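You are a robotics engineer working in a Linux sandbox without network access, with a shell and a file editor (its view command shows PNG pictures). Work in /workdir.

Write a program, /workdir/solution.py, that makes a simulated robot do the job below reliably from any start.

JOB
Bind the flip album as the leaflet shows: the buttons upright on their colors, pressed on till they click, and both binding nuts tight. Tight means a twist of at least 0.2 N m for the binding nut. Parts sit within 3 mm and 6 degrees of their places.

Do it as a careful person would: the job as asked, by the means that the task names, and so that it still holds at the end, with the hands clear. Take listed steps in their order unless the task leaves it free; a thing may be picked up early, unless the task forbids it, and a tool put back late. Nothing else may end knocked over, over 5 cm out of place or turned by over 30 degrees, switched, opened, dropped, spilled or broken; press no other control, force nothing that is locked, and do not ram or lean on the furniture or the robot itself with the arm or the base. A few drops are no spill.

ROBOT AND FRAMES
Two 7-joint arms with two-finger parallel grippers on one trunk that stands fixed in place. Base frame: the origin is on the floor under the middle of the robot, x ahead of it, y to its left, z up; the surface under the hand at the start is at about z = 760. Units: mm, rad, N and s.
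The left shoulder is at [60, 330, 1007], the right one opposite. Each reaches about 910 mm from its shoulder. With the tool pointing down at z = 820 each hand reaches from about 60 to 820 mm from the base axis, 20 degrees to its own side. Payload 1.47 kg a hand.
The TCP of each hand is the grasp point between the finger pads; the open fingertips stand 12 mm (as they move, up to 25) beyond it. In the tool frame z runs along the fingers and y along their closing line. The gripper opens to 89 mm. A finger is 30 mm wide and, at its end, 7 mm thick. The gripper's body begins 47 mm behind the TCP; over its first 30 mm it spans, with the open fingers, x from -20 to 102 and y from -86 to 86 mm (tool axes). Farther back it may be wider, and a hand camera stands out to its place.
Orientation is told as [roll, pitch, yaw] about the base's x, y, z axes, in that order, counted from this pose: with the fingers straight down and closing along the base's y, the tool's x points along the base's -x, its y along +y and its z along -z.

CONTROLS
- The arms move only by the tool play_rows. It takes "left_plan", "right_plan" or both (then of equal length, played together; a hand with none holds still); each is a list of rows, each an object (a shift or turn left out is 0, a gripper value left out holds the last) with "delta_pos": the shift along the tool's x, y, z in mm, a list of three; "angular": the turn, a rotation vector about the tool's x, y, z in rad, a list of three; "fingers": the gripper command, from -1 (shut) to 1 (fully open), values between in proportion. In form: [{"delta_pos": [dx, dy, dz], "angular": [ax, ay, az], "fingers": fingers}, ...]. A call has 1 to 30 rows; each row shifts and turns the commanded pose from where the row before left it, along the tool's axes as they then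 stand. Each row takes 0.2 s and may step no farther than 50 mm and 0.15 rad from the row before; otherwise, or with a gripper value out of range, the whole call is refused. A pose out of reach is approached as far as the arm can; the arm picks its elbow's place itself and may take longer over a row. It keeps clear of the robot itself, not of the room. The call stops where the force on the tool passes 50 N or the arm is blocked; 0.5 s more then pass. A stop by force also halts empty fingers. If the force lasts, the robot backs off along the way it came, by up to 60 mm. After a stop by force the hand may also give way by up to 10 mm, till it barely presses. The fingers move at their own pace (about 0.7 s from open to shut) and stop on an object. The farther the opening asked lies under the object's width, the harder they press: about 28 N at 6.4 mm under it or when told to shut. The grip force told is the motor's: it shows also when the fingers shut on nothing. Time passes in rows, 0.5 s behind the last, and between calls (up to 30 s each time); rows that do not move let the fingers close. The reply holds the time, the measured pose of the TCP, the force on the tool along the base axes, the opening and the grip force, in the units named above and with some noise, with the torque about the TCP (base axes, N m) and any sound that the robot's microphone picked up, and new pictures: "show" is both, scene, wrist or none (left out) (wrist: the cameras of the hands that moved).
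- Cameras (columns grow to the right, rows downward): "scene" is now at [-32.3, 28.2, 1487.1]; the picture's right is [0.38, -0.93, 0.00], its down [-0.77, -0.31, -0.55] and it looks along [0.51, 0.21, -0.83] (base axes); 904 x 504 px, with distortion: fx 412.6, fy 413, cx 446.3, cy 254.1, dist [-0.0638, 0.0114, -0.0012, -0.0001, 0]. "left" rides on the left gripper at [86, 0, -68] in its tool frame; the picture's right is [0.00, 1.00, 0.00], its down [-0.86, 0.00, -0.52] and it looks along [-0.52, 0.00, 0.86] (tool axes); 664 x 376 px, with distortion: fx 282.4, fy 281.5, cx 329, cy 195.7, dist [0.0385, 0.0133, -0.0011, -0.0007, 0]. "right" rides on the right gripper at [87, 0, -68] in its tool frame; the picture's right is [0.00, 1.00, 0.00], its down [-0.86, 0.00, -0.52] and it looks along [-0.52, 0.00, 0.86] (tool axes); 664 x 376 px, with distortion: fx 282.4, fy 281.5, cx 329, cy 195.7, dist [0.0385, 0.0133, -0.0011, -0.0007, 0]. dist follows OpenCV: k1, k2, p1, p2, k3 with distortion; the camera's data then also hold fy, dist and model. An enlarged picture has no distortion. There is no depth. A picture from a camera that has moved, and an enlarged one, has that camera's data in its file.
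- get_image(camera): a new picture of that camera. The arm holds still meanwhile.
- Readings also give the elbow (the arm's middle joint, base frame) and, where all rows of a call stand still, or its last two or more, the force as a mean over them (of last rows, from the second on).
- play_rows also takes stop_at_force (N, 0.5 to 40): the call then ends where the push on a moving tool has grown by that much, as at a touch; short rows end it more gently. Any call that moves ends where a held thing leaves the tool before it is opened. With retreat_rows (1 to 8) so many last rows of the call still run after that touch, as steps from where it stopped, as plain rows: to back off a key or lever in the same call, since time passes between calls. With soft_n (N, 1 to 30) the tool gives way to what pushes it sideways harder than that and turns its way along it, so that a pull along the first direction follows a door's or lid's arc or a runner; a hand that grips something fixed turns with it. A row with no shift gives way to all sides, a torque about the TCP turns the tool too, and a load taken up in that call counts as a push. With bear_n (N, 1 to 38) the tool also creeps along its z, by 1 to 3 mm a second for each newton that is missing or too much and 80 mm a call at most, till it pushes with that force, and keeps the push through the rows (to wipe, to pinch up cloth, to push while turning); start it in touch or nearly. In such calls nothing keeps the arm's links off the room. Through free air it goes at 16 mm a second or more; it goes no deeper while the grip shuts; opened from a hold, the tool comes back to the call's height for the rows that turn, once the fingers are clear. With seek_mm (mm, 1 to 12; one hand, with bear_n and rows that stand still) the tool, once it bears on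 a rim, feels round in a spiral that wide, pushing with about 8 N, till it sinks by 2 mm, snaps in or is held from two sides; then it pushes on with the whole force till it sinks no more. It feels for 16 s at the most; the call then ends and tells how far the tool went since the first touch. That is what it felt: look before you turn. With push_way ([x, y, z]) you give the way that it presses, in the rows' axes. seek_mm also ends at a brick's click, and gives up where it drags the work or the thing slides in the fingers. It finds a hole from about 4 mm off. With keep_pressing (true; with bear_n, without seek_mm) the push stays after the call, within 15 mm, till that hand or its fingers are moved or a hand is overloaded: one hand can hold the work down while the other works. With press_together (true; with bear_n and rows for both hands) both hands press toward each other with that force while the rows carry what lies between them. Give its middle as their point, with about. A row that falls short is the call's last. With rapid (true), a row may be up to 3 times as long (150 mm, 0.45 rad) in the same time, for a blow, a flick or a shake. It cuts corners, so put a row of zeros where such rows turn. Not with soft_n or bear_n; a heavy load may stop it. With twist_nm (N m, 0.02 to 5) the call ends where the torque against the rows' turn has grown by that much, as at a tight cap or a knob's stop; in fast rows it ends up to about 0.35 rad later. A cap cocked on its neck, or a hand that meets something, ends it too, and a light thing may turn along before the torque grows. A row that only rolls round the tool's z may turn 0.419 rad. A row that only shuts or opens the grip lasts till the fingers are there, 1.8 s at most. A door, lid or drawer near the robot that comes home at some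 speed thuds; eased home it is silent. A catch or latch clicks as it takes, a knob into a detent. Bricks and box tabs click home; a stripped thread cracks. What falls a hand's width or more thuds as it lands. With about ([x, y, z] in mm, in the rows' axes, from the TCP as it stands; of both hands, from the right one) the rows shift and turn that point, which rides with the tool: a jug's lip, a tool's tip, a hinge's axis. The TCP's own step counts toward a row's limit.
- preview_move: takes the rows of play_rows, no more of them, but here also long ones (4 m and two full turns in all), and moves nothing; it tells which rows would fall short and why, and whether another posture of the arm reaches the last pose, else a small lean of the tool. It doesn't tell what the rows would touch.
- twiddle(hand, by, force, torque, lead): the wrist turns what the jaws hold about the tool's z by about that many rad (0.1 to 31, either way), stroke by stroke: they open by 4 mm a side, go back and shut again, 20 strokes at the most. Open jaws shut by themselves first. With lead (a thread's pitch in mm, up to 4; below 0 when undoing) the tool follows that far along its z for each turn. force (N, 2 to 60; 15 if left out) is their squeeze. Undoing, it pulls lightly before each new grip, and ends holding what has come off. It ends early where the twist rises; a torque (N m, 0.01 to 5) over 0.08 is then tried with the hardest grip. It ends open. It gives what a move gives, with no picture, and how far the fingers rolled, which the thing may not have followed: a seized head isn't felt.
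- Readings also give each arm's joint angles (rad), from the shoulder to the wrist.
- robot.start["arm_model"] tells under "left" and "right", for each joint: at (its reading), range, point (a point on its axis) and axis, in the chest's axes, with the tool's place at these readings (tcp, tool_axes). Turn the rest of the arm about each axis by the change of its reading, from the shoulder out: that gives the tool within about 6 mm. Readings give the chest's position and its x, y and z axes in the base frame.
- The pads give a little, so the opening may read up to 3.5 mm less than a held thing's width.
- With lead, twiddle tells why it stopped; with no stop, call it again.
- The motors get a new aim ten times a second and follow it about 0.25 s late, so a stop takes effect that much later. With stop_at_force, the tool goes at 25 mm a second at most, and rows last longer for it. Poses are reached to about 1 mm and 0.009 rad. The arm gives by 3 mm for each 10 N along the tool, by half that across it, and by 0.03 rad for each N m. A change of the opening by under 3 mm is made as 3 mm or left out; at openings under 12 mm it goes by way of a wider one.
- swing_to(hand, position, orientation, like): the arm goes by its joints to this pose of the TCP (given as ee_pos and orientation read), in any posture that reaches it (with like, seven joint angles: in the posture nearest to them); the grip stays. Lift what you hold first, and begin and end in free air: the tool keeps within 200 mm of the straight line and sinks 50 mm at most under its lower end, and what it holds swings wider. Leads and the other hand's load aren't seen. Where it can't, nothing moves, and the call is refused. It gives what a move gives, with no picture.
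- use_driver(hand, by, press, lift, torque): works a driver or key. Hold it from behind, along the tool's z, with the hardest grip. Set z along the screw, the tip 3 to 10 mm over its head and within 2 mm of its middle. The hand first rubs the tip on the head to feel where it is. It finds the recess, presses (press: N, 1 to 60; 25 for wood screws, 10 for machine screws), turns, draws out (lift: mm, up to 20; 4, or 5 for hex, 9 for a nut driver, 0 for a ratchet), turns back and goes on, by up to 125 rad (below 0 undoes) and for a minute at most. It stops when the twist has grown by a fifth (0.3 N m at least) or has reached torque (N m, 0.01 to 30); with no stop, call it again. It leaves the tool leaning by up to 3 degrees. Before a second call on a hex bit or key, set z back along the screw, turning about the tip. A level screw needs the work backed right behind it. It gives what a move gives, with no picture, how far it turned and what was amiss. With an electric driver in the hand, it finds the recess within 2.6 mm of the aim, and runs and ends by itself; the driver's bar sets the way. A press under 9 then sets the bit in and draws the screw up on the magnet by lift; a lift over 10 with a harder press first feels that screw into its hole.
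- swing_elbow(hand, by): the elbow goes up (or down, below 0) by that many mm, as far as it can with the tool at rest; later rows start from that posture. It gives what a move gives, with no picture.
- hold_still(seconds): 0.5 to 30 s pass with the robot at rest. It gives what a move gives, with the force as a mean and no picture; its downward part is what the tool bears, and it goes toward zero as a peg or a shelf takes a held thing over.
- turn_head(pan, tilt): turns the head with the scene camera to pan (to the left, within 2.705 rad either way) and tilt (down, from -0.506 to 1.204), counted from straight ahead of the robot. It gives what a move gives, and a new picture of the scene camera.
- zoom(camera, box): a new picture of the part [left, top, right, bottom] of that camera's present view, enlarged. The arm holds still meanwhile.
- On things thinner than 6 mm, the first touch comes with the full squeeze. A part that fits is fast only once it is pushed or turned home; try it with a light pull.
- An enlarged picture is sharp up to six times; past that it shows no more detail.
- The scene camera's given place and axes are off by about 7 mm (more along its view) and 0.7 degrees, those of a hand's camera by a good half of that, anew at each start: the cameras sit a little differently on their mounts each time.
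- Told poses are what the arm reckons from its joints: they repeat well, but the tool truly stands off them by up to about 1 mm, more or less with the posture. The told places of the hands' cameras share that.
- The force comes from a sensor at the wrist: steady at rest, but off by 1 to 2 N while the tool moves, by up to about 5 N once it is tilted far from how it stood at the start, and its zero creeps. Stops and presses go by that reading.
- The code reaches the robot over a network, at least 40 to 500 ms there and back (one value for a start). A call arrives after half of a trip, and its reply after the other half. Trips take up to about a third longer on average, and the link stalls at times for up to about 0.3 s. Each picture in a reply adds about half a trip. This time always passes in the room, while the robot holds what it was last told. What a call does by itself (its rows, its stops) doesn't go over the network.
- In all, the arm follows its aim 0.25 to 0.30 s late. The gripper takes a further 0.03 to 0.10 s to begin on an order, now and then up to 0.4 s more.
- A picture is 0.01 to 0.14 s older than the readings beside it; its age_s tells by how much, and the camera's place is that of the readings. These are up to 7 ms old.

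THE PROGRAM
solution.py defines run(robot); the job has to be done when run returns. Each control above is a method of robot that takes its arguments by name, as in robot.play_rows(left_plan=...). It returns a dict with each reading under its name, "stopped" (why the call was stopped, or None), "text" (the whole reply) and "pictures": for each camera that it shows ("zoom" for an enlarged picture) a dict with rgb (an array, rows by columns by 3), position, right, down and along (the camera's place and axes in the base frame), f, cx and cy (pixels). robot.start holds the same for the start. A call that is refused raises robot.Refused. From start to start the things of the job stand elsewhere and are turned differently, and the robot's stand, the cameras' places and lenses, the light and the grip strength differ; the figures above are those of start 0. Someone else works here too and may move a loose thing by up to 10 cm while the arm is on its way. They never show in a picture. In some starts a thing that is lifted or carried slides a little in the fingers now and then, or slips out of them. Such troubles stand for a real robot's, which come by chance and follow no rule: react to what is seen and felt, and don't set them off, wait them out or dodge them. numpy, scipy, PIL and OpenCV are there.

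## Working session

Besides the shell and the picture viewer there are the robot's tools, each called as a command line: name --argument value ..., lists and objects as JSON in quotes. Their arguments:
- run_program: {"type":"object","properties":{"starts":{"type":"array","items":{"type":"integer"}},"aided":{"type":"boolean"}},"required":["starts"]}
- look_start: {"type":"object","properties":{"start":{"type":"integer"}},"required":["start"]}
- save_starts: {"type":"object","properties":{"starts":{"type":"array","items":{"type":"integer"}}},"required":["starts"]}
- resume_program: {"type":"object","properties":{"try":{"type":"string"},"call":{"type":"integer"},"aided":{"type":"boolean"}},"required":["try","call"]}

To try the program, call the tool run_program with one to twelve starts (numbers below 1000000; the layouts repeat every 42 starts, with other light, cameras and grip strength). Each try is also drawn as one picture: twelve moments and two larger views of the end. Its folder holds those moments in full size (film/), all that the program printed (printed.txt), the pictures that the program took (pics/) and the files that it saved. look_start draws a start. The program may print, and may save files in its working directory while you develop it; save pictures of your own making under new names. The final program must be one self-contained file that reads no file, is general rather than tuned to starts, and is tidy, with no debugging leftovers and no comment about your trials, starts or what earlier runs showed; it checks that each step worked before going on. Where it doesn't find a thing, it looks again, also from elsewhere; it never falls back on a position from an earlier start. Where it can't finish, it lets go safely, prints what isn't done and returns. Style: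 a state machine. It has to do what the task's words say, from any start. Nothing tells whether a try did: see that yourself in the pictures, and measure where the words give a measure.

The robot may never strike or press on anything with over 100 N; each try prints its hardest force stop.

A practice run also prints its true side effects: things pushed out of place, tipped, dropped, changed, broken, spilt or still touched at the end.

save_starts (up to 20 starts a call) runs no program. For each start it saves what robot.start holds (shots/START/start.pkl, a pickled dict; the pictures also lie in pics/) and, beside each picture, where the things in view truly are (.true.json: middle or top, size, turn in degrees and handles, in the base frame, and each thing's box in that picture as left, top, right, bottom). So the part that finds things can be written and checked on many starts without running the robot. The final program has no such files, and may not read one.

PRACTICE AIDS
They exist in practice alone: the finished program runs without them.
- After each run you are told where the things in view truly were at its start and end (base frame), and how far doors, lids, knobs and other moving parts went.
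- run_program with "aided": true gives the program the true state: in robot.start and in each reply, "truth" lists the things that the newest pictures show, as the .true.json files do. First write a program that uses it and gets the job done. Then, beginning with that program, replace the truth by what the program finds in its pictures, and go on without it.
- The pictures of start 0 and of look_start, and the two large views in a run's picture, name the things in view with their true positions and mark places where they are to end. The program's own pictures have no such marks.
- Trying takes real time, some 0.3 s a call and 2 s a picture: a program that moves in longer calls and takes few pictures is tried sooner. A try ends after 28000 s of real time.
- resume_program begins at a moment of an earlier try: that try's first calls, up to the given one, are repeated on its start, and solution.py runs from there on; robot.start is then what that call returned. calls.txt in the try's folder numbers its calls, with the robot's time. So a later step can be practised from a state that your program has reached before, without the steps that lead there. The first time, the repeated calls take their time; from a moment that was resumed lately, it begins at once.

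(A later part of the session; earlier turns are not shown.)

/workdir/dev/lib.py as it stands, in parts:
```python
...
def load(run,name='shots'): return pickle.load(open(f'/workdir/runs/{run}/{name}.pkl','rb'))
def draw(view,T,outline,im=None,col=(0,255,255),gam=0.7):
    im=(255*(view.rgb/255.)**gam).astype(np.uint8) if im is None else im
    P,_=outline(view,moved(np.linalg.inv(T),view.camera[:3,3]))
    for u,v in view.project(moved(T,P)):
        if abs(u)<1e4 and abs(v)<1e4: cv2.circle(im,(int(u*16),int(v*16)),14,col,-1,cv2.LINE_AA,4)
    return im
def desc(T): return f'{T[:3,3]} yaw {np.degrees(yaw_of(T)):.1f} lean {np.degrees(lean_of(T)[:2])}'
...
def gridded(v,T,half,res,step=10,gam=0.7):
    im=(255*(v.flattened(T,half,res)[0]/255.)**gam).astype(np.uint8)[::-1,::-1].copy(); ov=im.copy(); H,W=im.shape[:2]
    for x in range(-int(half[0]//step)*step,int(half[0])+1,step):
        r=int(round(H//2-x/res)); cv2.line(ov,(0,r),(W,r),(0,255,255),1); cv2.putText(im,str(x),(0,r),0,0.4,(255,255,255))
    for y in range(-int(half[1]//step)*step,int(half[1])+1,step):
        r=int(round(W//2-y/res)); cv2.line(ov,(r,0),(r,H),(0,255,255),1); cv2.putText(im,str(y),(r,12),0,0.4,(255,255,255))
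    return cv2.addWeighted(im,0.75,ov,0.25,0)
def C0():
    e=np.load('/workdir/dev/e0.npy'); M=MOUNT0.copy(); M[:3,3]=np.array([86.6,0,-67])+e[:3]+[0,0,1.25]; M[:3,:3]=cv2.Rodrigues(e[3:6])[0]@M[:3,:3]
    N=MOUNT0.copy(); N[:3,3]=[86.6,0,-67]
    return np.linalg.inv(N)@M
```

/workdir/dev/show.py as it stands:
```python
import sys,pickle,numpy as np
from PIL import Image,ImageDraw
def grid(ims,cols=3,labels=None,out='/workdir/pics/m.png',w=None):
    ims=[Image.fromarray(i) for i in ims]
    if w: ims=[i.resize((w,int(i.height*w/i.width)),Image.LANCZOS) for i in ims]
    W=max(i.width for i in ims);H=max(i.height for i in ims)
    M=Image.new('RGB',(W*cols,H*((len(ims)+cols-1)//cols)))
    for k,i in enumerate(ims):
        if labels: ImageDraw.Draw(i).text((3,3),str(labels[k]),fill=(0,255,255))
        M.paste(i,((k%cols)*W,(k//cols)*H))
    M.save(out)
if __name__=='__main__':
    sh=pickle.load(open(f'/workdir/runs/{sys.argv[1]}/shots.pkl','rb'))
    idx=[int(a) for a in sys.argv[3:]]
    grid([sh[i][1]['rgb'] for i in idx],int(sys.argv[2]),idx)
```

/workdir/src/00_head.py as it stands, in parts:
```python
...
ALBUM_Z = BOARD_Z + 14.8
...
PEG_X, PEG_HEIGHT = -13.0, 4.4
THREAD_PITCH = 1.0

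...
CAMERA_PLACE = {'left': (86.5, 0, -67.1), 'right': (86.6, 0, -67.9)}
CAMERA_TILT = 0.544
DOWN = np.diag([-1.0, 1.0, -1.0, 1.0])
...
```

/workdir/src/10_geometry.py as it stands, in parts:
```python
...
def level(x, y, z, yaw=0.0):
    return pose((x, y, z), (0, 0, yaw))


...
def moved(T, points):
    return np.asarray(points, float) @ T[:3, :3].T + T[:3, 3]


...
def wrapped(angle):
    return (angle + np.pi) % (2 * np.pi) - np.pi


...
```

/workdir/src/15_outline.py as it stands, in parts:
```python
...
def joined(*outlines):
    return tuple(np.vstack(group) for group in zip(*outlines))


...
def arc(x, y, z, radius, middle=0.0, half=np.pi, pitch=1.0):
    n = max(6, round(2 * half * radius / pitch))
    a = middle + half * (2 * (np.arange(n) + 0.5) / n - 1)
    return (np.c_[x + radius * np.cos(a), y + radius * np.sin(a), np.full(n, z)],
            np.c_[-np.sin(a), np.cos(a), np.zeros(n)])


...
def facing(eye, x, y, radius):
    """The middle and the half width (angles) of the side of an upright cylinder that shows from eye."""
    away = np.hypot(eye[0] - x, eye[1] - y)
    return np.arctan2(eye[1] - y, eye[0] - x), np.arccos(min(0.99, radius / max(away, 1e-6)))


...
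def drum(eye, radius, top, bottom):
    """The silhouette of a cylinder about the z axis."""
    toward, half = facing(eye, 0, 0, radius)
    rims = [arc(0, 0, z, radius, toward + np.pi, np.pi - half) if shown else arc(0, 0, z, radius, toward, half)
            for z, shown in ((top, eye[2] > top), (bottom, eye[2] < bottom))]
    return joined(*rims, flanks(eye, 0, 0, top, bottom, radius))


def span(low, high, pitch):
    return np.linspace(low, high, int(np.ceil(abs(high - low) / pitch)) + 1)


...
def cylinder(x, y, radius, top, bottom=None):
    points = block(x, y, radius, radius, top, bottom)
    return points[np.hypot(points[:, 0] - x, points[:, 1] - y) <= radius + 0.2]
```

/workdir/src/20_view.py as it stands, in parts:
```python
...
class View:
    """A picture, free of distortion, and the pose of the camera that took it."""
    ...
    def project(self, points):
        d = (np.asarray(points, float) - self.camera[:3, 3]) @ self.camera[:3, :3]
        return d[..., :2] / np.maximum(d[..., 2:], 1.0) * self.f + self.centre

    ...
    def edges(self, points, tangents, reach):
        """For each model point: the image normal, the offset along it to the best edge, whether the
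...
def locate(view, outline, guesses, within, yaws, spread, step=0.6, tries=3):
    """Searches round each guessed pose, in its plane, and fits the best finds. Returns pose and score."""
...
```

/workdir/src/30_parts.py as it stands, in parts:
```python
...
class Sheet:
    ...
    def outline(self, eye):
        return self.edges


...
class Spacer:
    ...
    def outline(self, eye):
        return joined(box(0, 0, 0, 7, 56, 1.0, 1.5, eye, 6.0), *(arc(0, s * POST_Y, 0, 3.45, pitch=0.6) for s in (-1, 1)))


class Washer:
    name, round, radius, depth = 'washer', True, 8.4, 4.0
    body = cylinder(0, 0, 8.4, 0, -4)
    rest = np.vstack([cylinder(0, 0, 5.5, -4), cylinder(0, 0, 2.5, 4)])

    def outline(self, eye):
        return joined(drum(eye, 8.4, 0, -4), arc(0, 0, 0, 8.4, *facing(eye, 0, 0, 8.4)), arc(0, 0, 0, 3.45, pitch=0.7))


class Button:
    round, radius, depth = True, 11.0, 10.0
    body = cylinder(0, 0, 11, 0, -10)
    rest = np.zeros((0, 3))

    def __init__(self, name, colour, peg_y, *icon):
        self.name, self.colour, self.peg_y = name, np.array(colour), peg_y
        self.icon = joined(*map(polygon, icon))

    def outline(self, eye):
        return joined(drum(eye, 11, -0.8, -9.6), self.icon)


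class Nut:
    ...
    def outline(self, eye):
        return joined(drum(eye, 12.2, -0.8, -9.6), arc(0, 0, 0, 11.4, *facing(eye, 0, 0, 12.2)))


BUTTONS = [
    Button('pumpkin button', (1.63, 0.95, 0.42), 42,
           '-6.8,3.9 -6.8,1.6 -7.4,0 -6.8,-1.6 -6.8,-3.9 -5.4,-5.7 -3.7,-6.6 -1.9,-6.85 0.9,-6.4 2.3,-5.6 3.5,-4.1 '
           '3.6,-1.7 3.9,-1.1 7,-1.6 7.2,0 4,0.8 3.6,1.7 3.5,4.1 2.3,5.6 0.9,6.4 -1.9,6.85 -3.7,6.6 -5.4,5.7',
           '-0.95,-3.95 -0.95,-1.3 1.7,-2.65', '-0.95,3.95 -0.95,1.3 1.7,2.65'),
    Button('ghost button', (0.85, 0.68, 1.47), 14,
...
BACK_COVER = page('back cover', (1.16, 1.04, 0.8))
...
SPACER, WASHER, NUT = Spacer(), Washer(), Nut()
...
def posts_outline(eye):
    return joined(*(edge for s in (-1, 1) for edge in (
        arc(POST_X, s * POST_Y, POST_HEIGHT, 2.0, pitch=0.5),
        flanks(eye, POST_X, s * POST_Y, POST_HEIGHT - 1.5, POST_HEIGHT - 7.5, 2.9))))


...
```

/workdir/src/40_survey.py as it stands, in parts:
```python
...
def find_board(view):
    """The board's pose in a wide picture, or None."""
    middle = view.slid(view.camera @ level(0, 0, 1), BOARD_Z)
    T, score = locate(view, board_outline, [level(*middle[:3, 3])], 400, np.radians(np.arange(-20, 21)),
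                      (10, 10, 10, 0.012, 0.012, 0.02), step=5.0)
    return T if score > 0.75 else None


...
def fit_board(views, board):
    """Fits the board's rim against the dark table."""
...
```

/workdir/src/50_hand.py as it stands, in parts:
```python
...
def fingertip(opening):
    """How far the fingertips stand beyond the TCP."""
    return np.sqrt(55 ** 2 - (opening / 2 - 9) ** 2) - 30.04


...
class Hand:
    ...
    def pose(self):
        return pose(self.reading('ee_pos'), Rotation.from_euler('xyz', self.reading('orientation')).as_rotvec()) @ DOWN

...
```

View /workdir/pics/m.png

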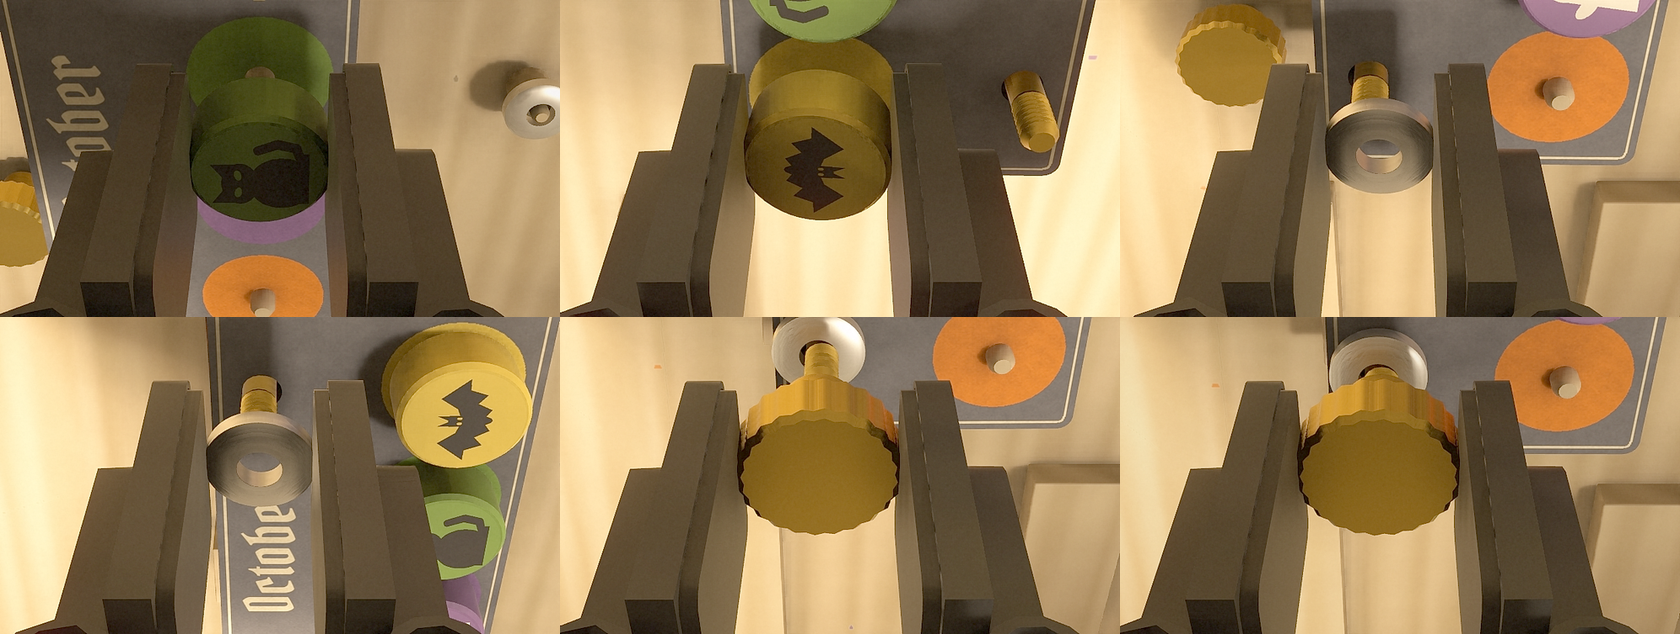

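```bash
cd /workdir && python - <<'E'
s=open('src/30_parts.py').read()
s=s.replace('''        return joined(drum(eye, 12.2, -0.8, -9.6), arc(0, 0, 0, 11.4, *facing(eye, 0, 0, 12.2)))''','''        toward, half = facing(eye, 0, 0, 12.4)
        return joined(knurl(0, 11.4), knurl(-1, 12.4), knurl(-8, 12.4, toward, half - 0.1))''')
open('src/30_parts.py','w').write(s)
s=open('src/15_outline.py').read()
s=s.replace('''def span(''','''def knurl(z, radius, middle=0.0, half=np.pi):
    """A toothed rim about the z axis."""
    a = np.arange(2 * NUT_TEETH + 1) * np.pi / NUT_TEETH
    corners = radius * (1 - 0.045 * (np.arange(len(a)) % 2))[:, None] * np.c_[np.cos(a), np.sin(a), 0 * a] + (0, 0, z)
    sides, shown = np.diff(corners, axis=0), np.abs(wrapped(a[1:] - middle)) <= half
    return (corners[:-1] + sides / 2)[shown], (sides / np.linalg.norm(sides, axis=1, keepdims=True))[shown]


def span(''',1)
open('src/15_outline.py','w').write(s)
s=open('src/00_head.py').read()
s=s.replace("THREAD_PITCH = 1.0","THREAD_PITCH, NUT_TEETH = 1.0, 24")
open('src/00_head.py','w').write(s)
E
cat > dev/u8.py <<'E'
from lib import *
sh=load('010_start0'); ims=[]
mount=pose(CAMERA_PLACE['left'], (0, -CAMERA_TILT, 0)) @ level(0, 0, 0, np.pi / 2)
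K={b.name[:3]:b for b in BUTTONS}
for i,k,yaws,z in ((0,K['cat'],np.arange(36)*np.pi/18,8),(3,K['bat'],np.arange(36)*np.pi/18,8),(6,K['gho'],np.arange(36)*np.pi/18,8),(9,WASHER,[0],3.5),(10,WASHER,[0],3.5),(11,NUT,np.arange(4)*np.pi/48,8),(12,NUT,np.arange(4)*np.pi/48,8)):
    v=View(sh[i][1],C0()); tool=v.told@np.linalg.inv(mount); w=sh[i][2]['left_gripper_width']
    G=tool@pose((0,0,fingertip(w)-z))@DOWN
    T,q=locate(v,k.outline,[G],4,yaws,(1,1,2,.05,.05,.1),step=0.3)
    print(i,w,round(q,2),desc(np.linalg.inv(G)@T),T[:3,3])
    ims.append(draw(v,T,lambda _,e:k.outline(e))[:,130:530])
for s in (0,2,7,13,17):
    d=load(f'015_start{s}','data')
    for hn,c,pic,rd in d['looks']:
        if c[2,3]>790:
            v=View(pic,d['cal'][hn]); G=level(*d['B'][:2,3],ALBUM_Z)
            T,q=locate(v,posts_outline,[G],5,[0],(2,2,.3,.002,.002,.03),step=0.4)
            U,r=locate(v,BACK_COVER.outline,[G],5,[0],(2,2,2,.002,.002,.03),step=0.6)
            print(s,hn,round(q,2),desc(np.linalg.inv(G)@T),round(r,2),desc(np.linalg.inv(G)@U))
            if s in(0,): ims.append(draw(v,T,lambda _,e:posts_outline(e)))
grid(ims,4,w=420)
E
cd dev && python u8.py
```

```text
0 22.0 0.68 [ 2.11  0.24 -1.87] yaw -89.9 lean [-0.6   0.39] [461.21 169.36 840.05]
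3 22.4 0.84 [-1.68 -0.37  1.27] yaw 89.6 lean [4.94 0.56] [460.98 141.75 841.19]
6 22.0 0.77 [-0.84  0.13 -0.01] yaw 90.2 lean [0.21 0.24] [462.   196.65 840.05]
9 16.8 0.67 [ 1.56  0.05 -0.73] yaw -0.0 lean [2.04 2.87] [493.62 222.25 839.71]
10 16.8 0.49 [ 1.22  0.05 -1.93] yaw 0.0 lean [ 1.   -2.22] [494.83 141.33 839.74]
11 25.2 0.86 [-2.48  0.32  0.34] yaw 10.6 lean [-1.94 -0.18] [494.24 218.06 858.34]
12 24.8 0.87 [-2.45  0.22  0.43] yaw 10.7 lean [-0.25 -0.29] [495.33 217.79 850.43]
0 left 0.99 [-0.15 -0.01 -0.38] yaw -0.0 lean [-0.07  0.03] 0.81 [-0.1   0.13 -0.06] yaw -0.1 lean [ 0.17 -0.01]
0 left 0.92 [-0.1   0.14 -0.3 ] yaw 0.0 lean [0.01 0.01] 0.85 [ 0.48 -0.1   1.4 ] yaw -0.0 lean [ 0.12 -0.3 ]
2 left 0.99 [ 0.38 -0.68  0.07] yaw 0.1 lean [-0. -0.] 0.79 [ 0.39 -0.75  0.55] yaw 0.1 lean [ 0.2  -0.06]
2 left 0.89 [ 0.25 -0.44  0.01] yaw 0.1 lean [-0.01  0.01] 0.74 [ 0.   -0.76  0.62] yaw -0.1 lean [-0.13 -0.03]
7 left 0.88 [-0.83 -0.24 -0.39] yaw 0.0 lean [-0.06  0.02] 0.73 [-0.82 -0.91  0.37] yaw 0.1 lean [ 0.17 -0.01]
7 left 0.79 [-1.01 -0.25 -0.66] yaw 0.1 lean [0.01 0.05] 0.74 [-1.83 -0.1   1.15] yaw 0.3 lean [0.05 0.19]
13 left 0.95 [-1.1  -0.71 -0.26] yaw 0.1 lean [-0.06  0.01] 0.81 [-1.14 -1.45  0.72] yaw 0.0 lean [0.26 0.04]
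13 left 0.93 [-0.63 -0.64  0.25] yaw 0.1 lean [ 0.02 -0.02] 0.77 [-0.21 -0.19  0.48] yaw -0.0 lean [-0.02 -0.21]
17 left 0.87 [-0.02 -0.99 -0.35] yaw 0.1 lean [-0.07  0.02] 0.75 [ 0.15 -1.74  0.53] yaw 0.1 lean [ 0.16 -0.  ]
17 left 0.95 [ 0.58 -0.66  0.  ] yaw 0.0 lean [-0.02 -0.02] 0.7 [ 1.63 -0.7   1.62] yaw 0.1 lean [ 0.04 -0.26]
```

View /workdir/pics/m.png

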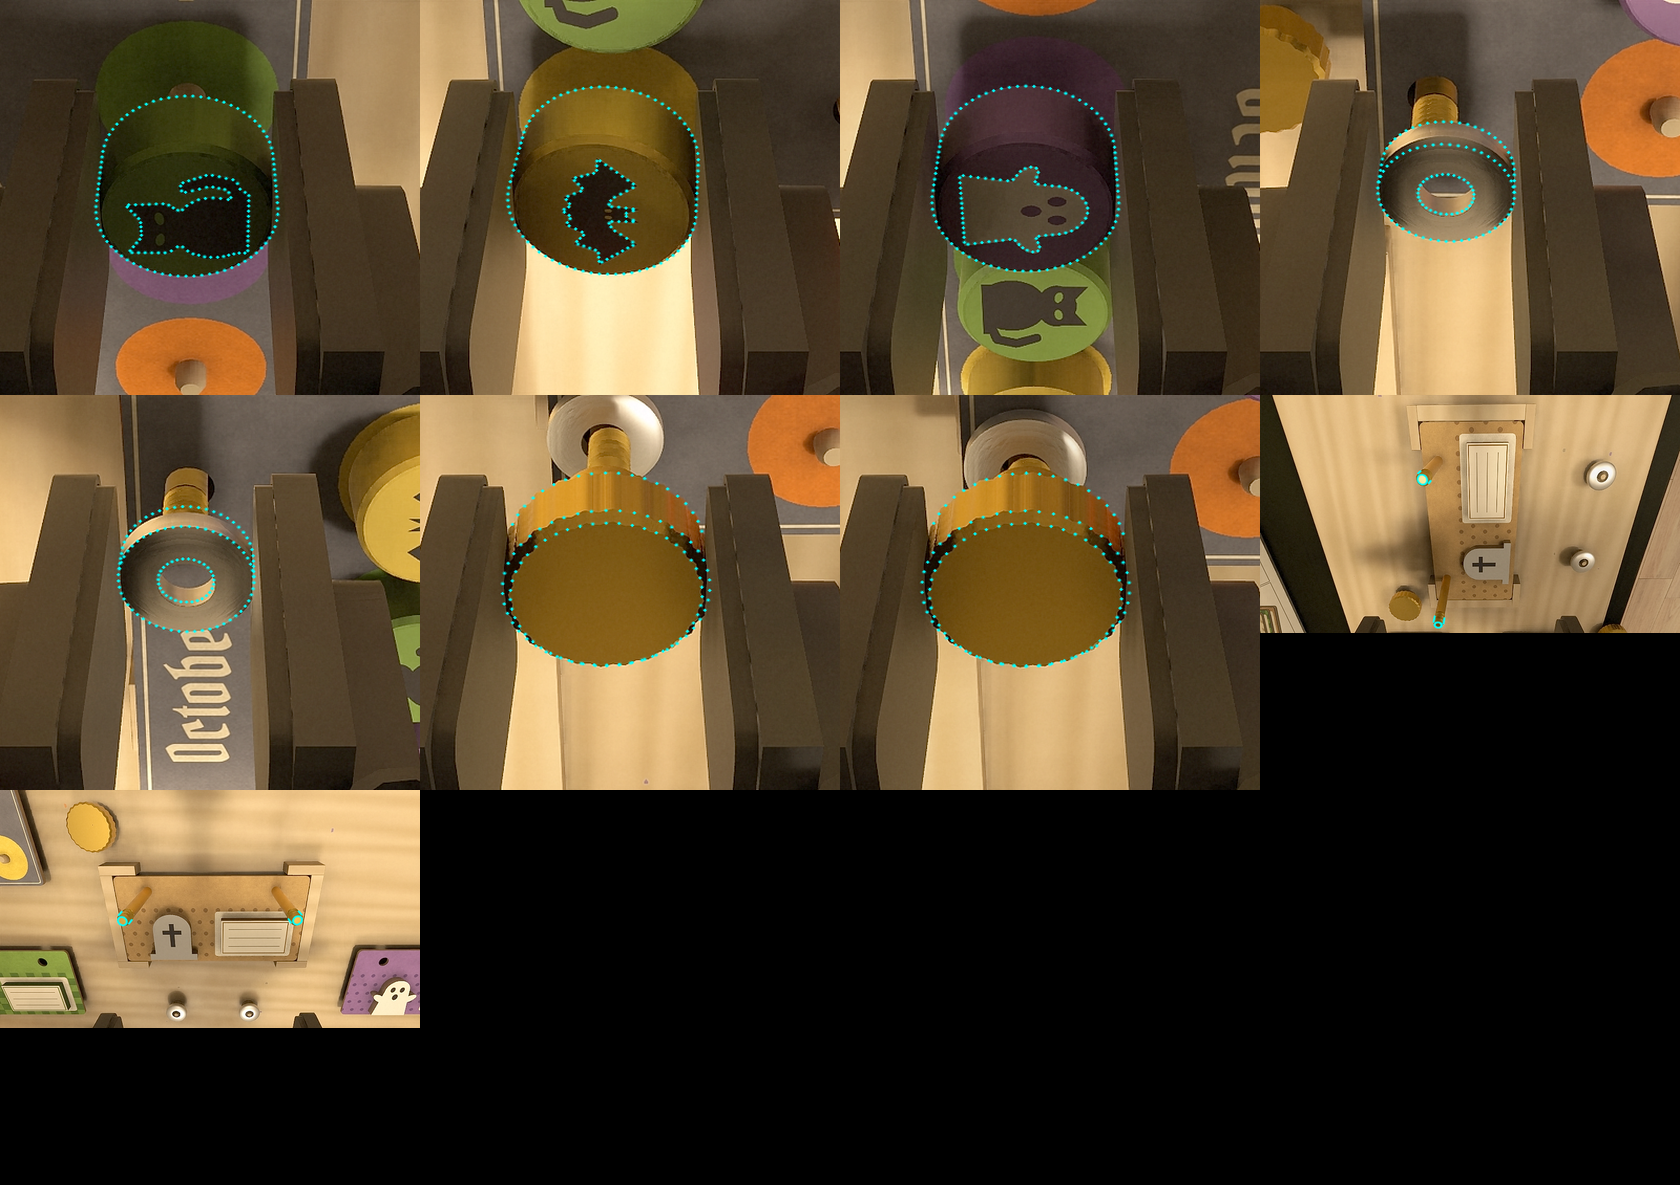

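```bash
cd /workdir && cat > dev/u9.py <<'E'
from lib import *
sh=load('010_start0'); ims=[]
mount=pose(CAMERA_PLACE['left'], (0, -CAMERA_TILT, 0)) @ level(0, 0, 0, np.pi / 2)
for i in (9,10):
    v=View(sh[i][1],C0()); tool=v.told@np.linalg.inv(mount); w=sh[i][2]['left_gripper_width']
    G=tool@pose((0,0,fingertip(w)-3.5))@DOWN
    R=[]
    for r in (8.3,8.4,8.5):
      for h in (3.1,3.2,3.3,3.4):
        for dp in (3.4,3.7,4):
            o=lambda e:joined(drum(e,r,0,-dp), arc(0,0,0,r,*facing(e,0,0,r)), arc(0,0,0,h,pitch=.5))
            T,q=locate(v,o,[G],3,[0],(1,1,2,.05,.05,.1),step=0.2,tries=1)
            R.append((q,r,h,dp,T,o))
    R.sort(key=lambda r:-r[0])
    for q,r,h,dp,T,o in R[:5]: print(i,round(q,2),r,h,dp,desc(np.linalg.inv(G)@T))
    T=R[0][4]
    ims.append(gridded(v,T,(13,13),0.04,step=2,gam=.6))
d=load('015_start2','data')
for i in (16,):
    hn,c,pic,rd=d['looks'][i]; v=View(pic,d['cal'][hn])
    T,q=locate(v,WASHER.outline,[level(*c[:2,3],778)],10,[0],(2,2,.5,.01,.01,.1),step=0.4); print(q,T[:3,3]-d['B'][:3,3])
    ims.append(gridded(v,T,(13,13),0.04,step=2,gam=.6))
grid(ims,3,w=540)
E
cd dev && python u9.py
```

```text
9 0.69 8.3 3.4 3.7 [0.08 0.11 0.75] yaw -0.0 lean [2.   2.41]
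9 0.65 8.4 3.4 3.7 [ 0.92  0.09 -0.18] yaw -0.0 lean [1.78 2.33]
9 0.65 8.3 3.4 4 [0.69 0.09 0.15] yaw -0.1 lean [1.92 2.24]
9 0.62 8.3 3.3 3.4 [-0.63  0.15  1.37] yaw -0.0 lean [1.75 2.02]
9 0.61 8.4 3.3 3.7 [ 1.22  0.09 -0.57] yaw -0.0 lean [1.53 1.61]
10 0.64 8.3 3.4 3.4 [-0.8   0.19  0.74] yaw 0.0 lean [1.66 2.06]
10 0.6 8.4 3.4 3.4 [-0.15  0.16  0.03] yaw 0.0 lean [1.62 2.34]
10 0.59 8.4 3.3 3.4 [-0.05  0.16 -0.1 ] yaw 0.0 lean [1.67 2.22]
10 0.58 8.3 3.4 3.7 [-0.1   0.16  0.11] yaw -0.0 lean [1.74 2.44]
10 0.57 8.3 3.4 4 [ 0.53  0.11 -0.42] yaw 0.0 lean [1.85 3.16]
0.6732342160981277 [-79.83  29.44  11.83]
```

View /workdir/pics/m.png

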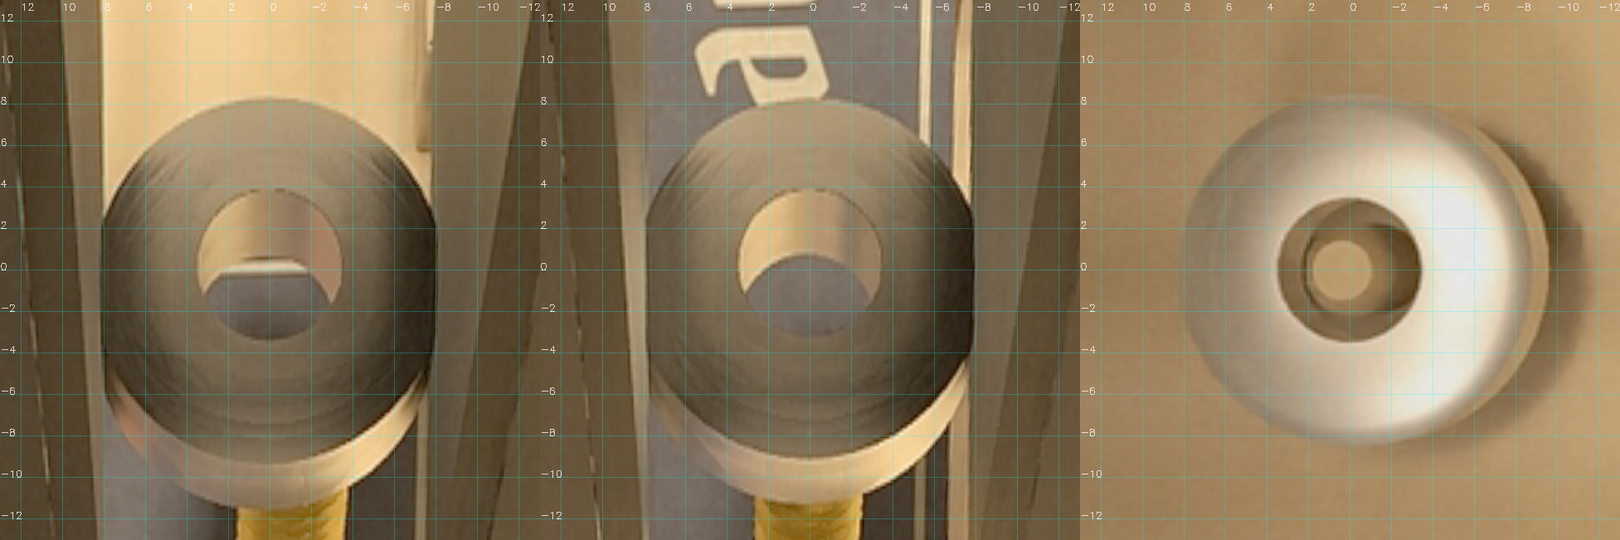

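```bash
cd /workdir && cat > dev/u9.py <<'E'
from lib import *
sh=load('010_start0'); ims=[]
mount=pose(CAMERA_PLACE['left'], (0, -CAMERA_TILT, 0)) @ level(0, 0, 0, np.pi / 2)
def wo(r,h,zc,far):
    def o(e):
        tw,hf=facing(e,0,0,r)
        slant=np.hypot(*e[:2])/e[2]*4
        return joined(arc(0,0,-zc,r,tw,hf),arc(0,0,-4,r,tw,hf),arc(0,0,*far,tw+np.pi,1.1), arc(0,0,0,h,pitch=.5),arc(0,0,-4,h,tw+np.pi,0.9*np.arccos(min(.95,slant/2/h)),pitch=.5))
    return o
for i in (9,10):
    v=View(sh[i][1],C0()); tool=v.told@np.linalg.inv(mount); w=sh[i][2]['left_gripper_width']
    G=tool@pose((0,0,fingertip(w)-3.5))@DOWN
    R=[]
    for r in (8.4,8.5):
      for h in (3.4,3.5):
        for zc in (1,1.4,1.8):
          for far in ((-zc,r),(-.7,8),(-.4,7.6),(0,7.2)):
            o=wo(r,h,zc,far)
            T,q=locate(v,o,[G],3,[0],(1,1,2,.05,.05,.1),step=0.2,tries=1)
            R.append((q,r,h,zc,far,T,o))
    R.sort(key=lambda r:-r[0])
    for q,r,h,zc,far,T,o in R[:5]: print(i,round(q,2),r,h,zc,far,desc(np.linalg.inv(G)@T))
    T=R[0][5]; o=R[0][6]
    ims.append(cv2.resize(draw(v,T,lambda _,e:o(e))[80:260,240:420],None,fx=3,fy=3))
grid(ims,3)
E
cd dev && python u9.py
```

```text
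9 0.76 8.4 3.5 1.4 (0, 7.2) [ 1.21  0.06 -0.17] yaw -0.1 lean [0.8  1.35]
9 0.76 8.5 3.5 1 (-1, 8.5) [ 1.6   0.04 -0.54] yaw -0.1 lean [ 1.13 -1.65]
9 0.76 8.4 3.4 1 (-1, 8.4) [0.5  0.1  0.63] yaw -0.1 lean [ 1.01 -1.59]
9 0.76 8.4 3.5 1.4 (-0.4, 7.6) [ 1.28  0.06 -0.24] yaw -0.1 lean [1.18 1.38]
9 0.74 8.5 3.5 1 (-0.7, 8) [ 1.57  0.03 -0.46] yaw -0.0 lean [ 0.19 -2.38]
10 0.76 8.5 3.5 1 (-0.7, 8) [ 1.77  0.06 -1.47] yaw -0.0 lean [ 1.18 -3.34]
10 0.73 8.4 3.5 1 (-0.7, 8) [ 1.35  0.08 -1.05] yaw -0.0 lean [ 1.26 -3.53]
10 0.72 8.4 3.5 1 (-1, 8.4) [ 1.17  0.07 -0.94] yaw -0.0 lean [ 0.54 -2.26]
10 0.71 8.5 3.5 1 (0, 7.2) [ 1.42  0.07 -1.05] yaw -0.0 lean [ 1.12 -3.22]
10 0.7 8.5 3.5 1 (-0.4, 7.6) [ 1.78  0.05 -1.47] yaw -0.0 lean [ 1.14 -3.54]
```

View /workdir/pics/m.png

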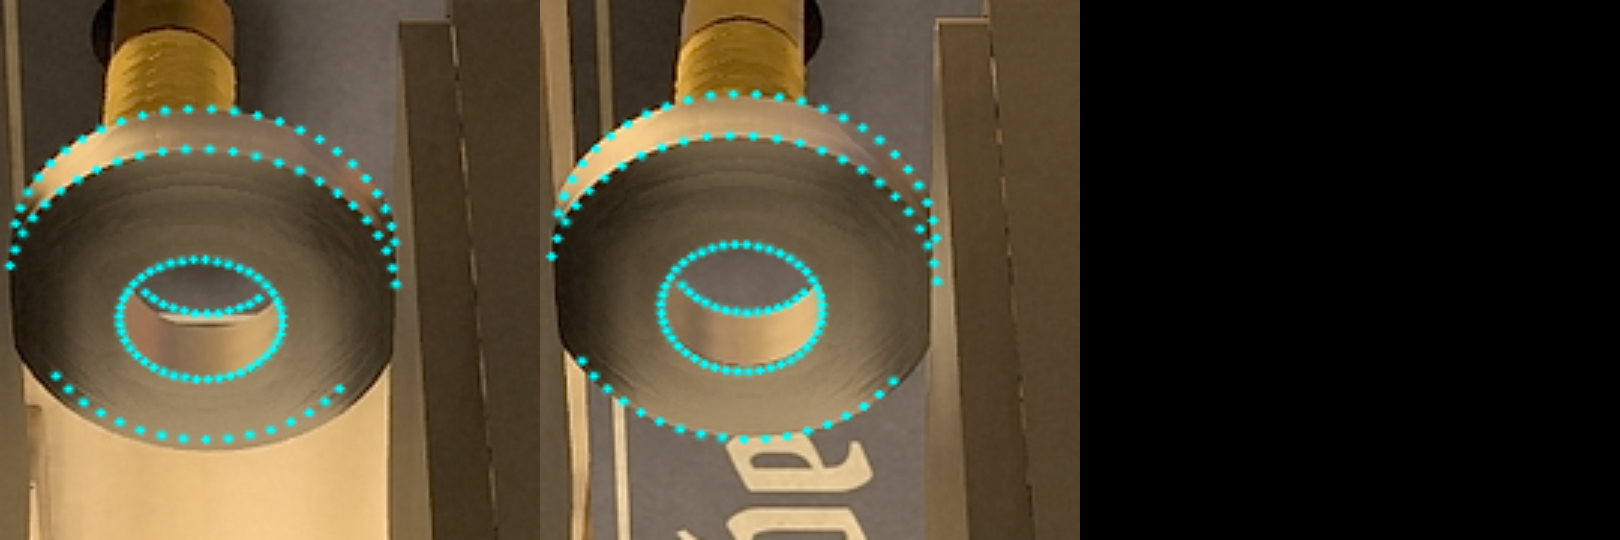

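```bash
cd /workdir && cat > dev/u9.py <<'E'
from lib import *
from scipy.optimize import least_squares
sh=load('010_start0'); ims=[]
mount=pose(CAMERA_PLACE['left'], (0, -CAMERA_TILT, 0)) @ level(0, 0, 0, np.pi / 2)
def wo(r,h,zc,zb,zh):
    def o(e):
        tw,hf=facing(e,0,0,8.4)
        return joined(arc(0,0,-zc,r,tw,1.2,pitch=r/9),arc(0,0,-zb,r,tw,1.1,pitch=r/9),arc(0,0,-zc,r,tw+np.pi,1.1,pitch=r/9), arc(0,0,0,h,pitch=h/7),arc(0,0,-zh,h,tw+np.pi,0.8,pitch=h/9))
    return o
D=[]
for i in (9,10):
    v=View(sh[i][1],C0()); tool=v.told@np.linalg.inv(mount); w=sh[i][2]['left_gripper_width']
    G=tool@pose((0,0,fingertip(w)-3.5))@DOWN
    o=wo(8.4,3.45,1.2,3.8,4)
    T,q=locate(v,o,[G],3,[0],(1,1,2,.01,.01,.001),step=0.25,tries=1)
    D.append([v,G,T])
p=np.array([3.45,1.2,3.8,4.]); X=np.zeros((2,6))
for it in range(4):
    obs=[]
    for (v,G,T),x in zip(D,X):
        U=T@pose(x[:3],x[3:]); e=moved(np.linalg.inv(U),v.camera[:3,3]); P,t=wo(8.4,*p)(e)
        n,off,s_,cl=v.edges(moved(U,P),t@U[:3,:3].T,5); obs.append((e,n,v.project(moved(U,P))+n*off[:,None],cl))
    def f(a):
        R=[]
        for (v,G,T),x,(e,n,uv,cl) in zip(D,a[4:].reshape(2,6),obs):
            U=T@pose(x[:3],x[3:]); R.append(((v.project(moved(U,wo(8.4,*a[:4])(e)[0]))-uv)*n).sum(1)*cl); R.append(x[3:]/[.03,.03,.001])
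        return np.concatenate(R)
    r=least_squares(f,np.r_[p,X.ravel()],loss='cauchy',f_scale=.4); p=r.x[:4]; X=r.x[4:].reshape(2,6)
    print(p,np.median(np.abs(r.fun)),*[desc(np.linalg.inv(G)@T@pose(x[:3],x[3:])) for (v,G,T),x in zip(D,X)])
E
cd dev && python u9.py
```

```text
[3.37 0.74 3.4  3.17] 0.0797665135784088 [-1.1   0.18  2.19] yaw 0.0 lean [1.6  0.06] [-1.06  0.21  1.31] yaw 0.0 lean [ 1.33 -0.21]
[3.38 0.73 3.37 3.15] 0.08994675865998 [-1.22  0.19  2.32] yaw 0.0 lean [1.58 0.18] [-1.14  0.22  1.38] yaw 0.0 lean [ 1.44 -0.12]
[3.38 0.73 3.37 3.15] 0.0827185060495646 [-1.21  0.18  2.3 ] yaw 0.0 lean [1.58 0.16] [-1.14  0.22  1.38] yaw 0.0 lean [ 1.42 -0.15]
[3.38 0.73 3.37 3.15] 0.08712842399478457 [-1.21  0.19  2.31] yaw 0.0 lean [1.59 0.17] [-1.13  0.22  1.38] yaw 0.0 lean [ 1.44 -0.13]
```

```bash
cd /workdir && python - <<'E'
s=open('src/30_parts.py').read()
a=s.index("class Washer:"); b=s.index("class Button:")
s=s[:a]+'''class Washer:
    name, round, radius, depth = 'washer', True, 8.5, 3.6
    body = cylinder(0, 0, 8.5, 0, -3.6)
    rest = np.vstack([cylinder(0, 0, 5.5, -3.6), cylinder(0, 0, 2.5, 4)])

    def outline(self, eye):
        return joined(drum(eye, 8.5, -0.74, -3.4), arc(0, 0, -0.74, 8.5, *facing(eye, 0, 0, 8.5)),
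                      arc(0, 0, 0, 3.42, pitch=0.6))


'''+s[b:]
open('src/30_parts.py','w').write(s)
E
cat > dev/v1.py <<'E'
from lib import *
ims=[]
for s in (0,1,2,3,5,6,7,9,11,12,13,17):
    d=load(f'015_start{s}','data'); B=d['B']
    B0=find_board(View(d['head'][0])); vs=[View(x) for x in d['head'][1:]]
    T,q=fit_board(vs,B0)
    for v in vs: v.camera=B@np.linalg.inv(T)@v.camera
    pickle.dump((vs,B,d['truth']),open(f'/tmp/head{s}.pkl','wb'))
    if s in (0,17): ims+=[v.rgb for v in vs]
grid(ims,2,w=800)
E
cd dev && python v1.py
```

```text
(no output)
```

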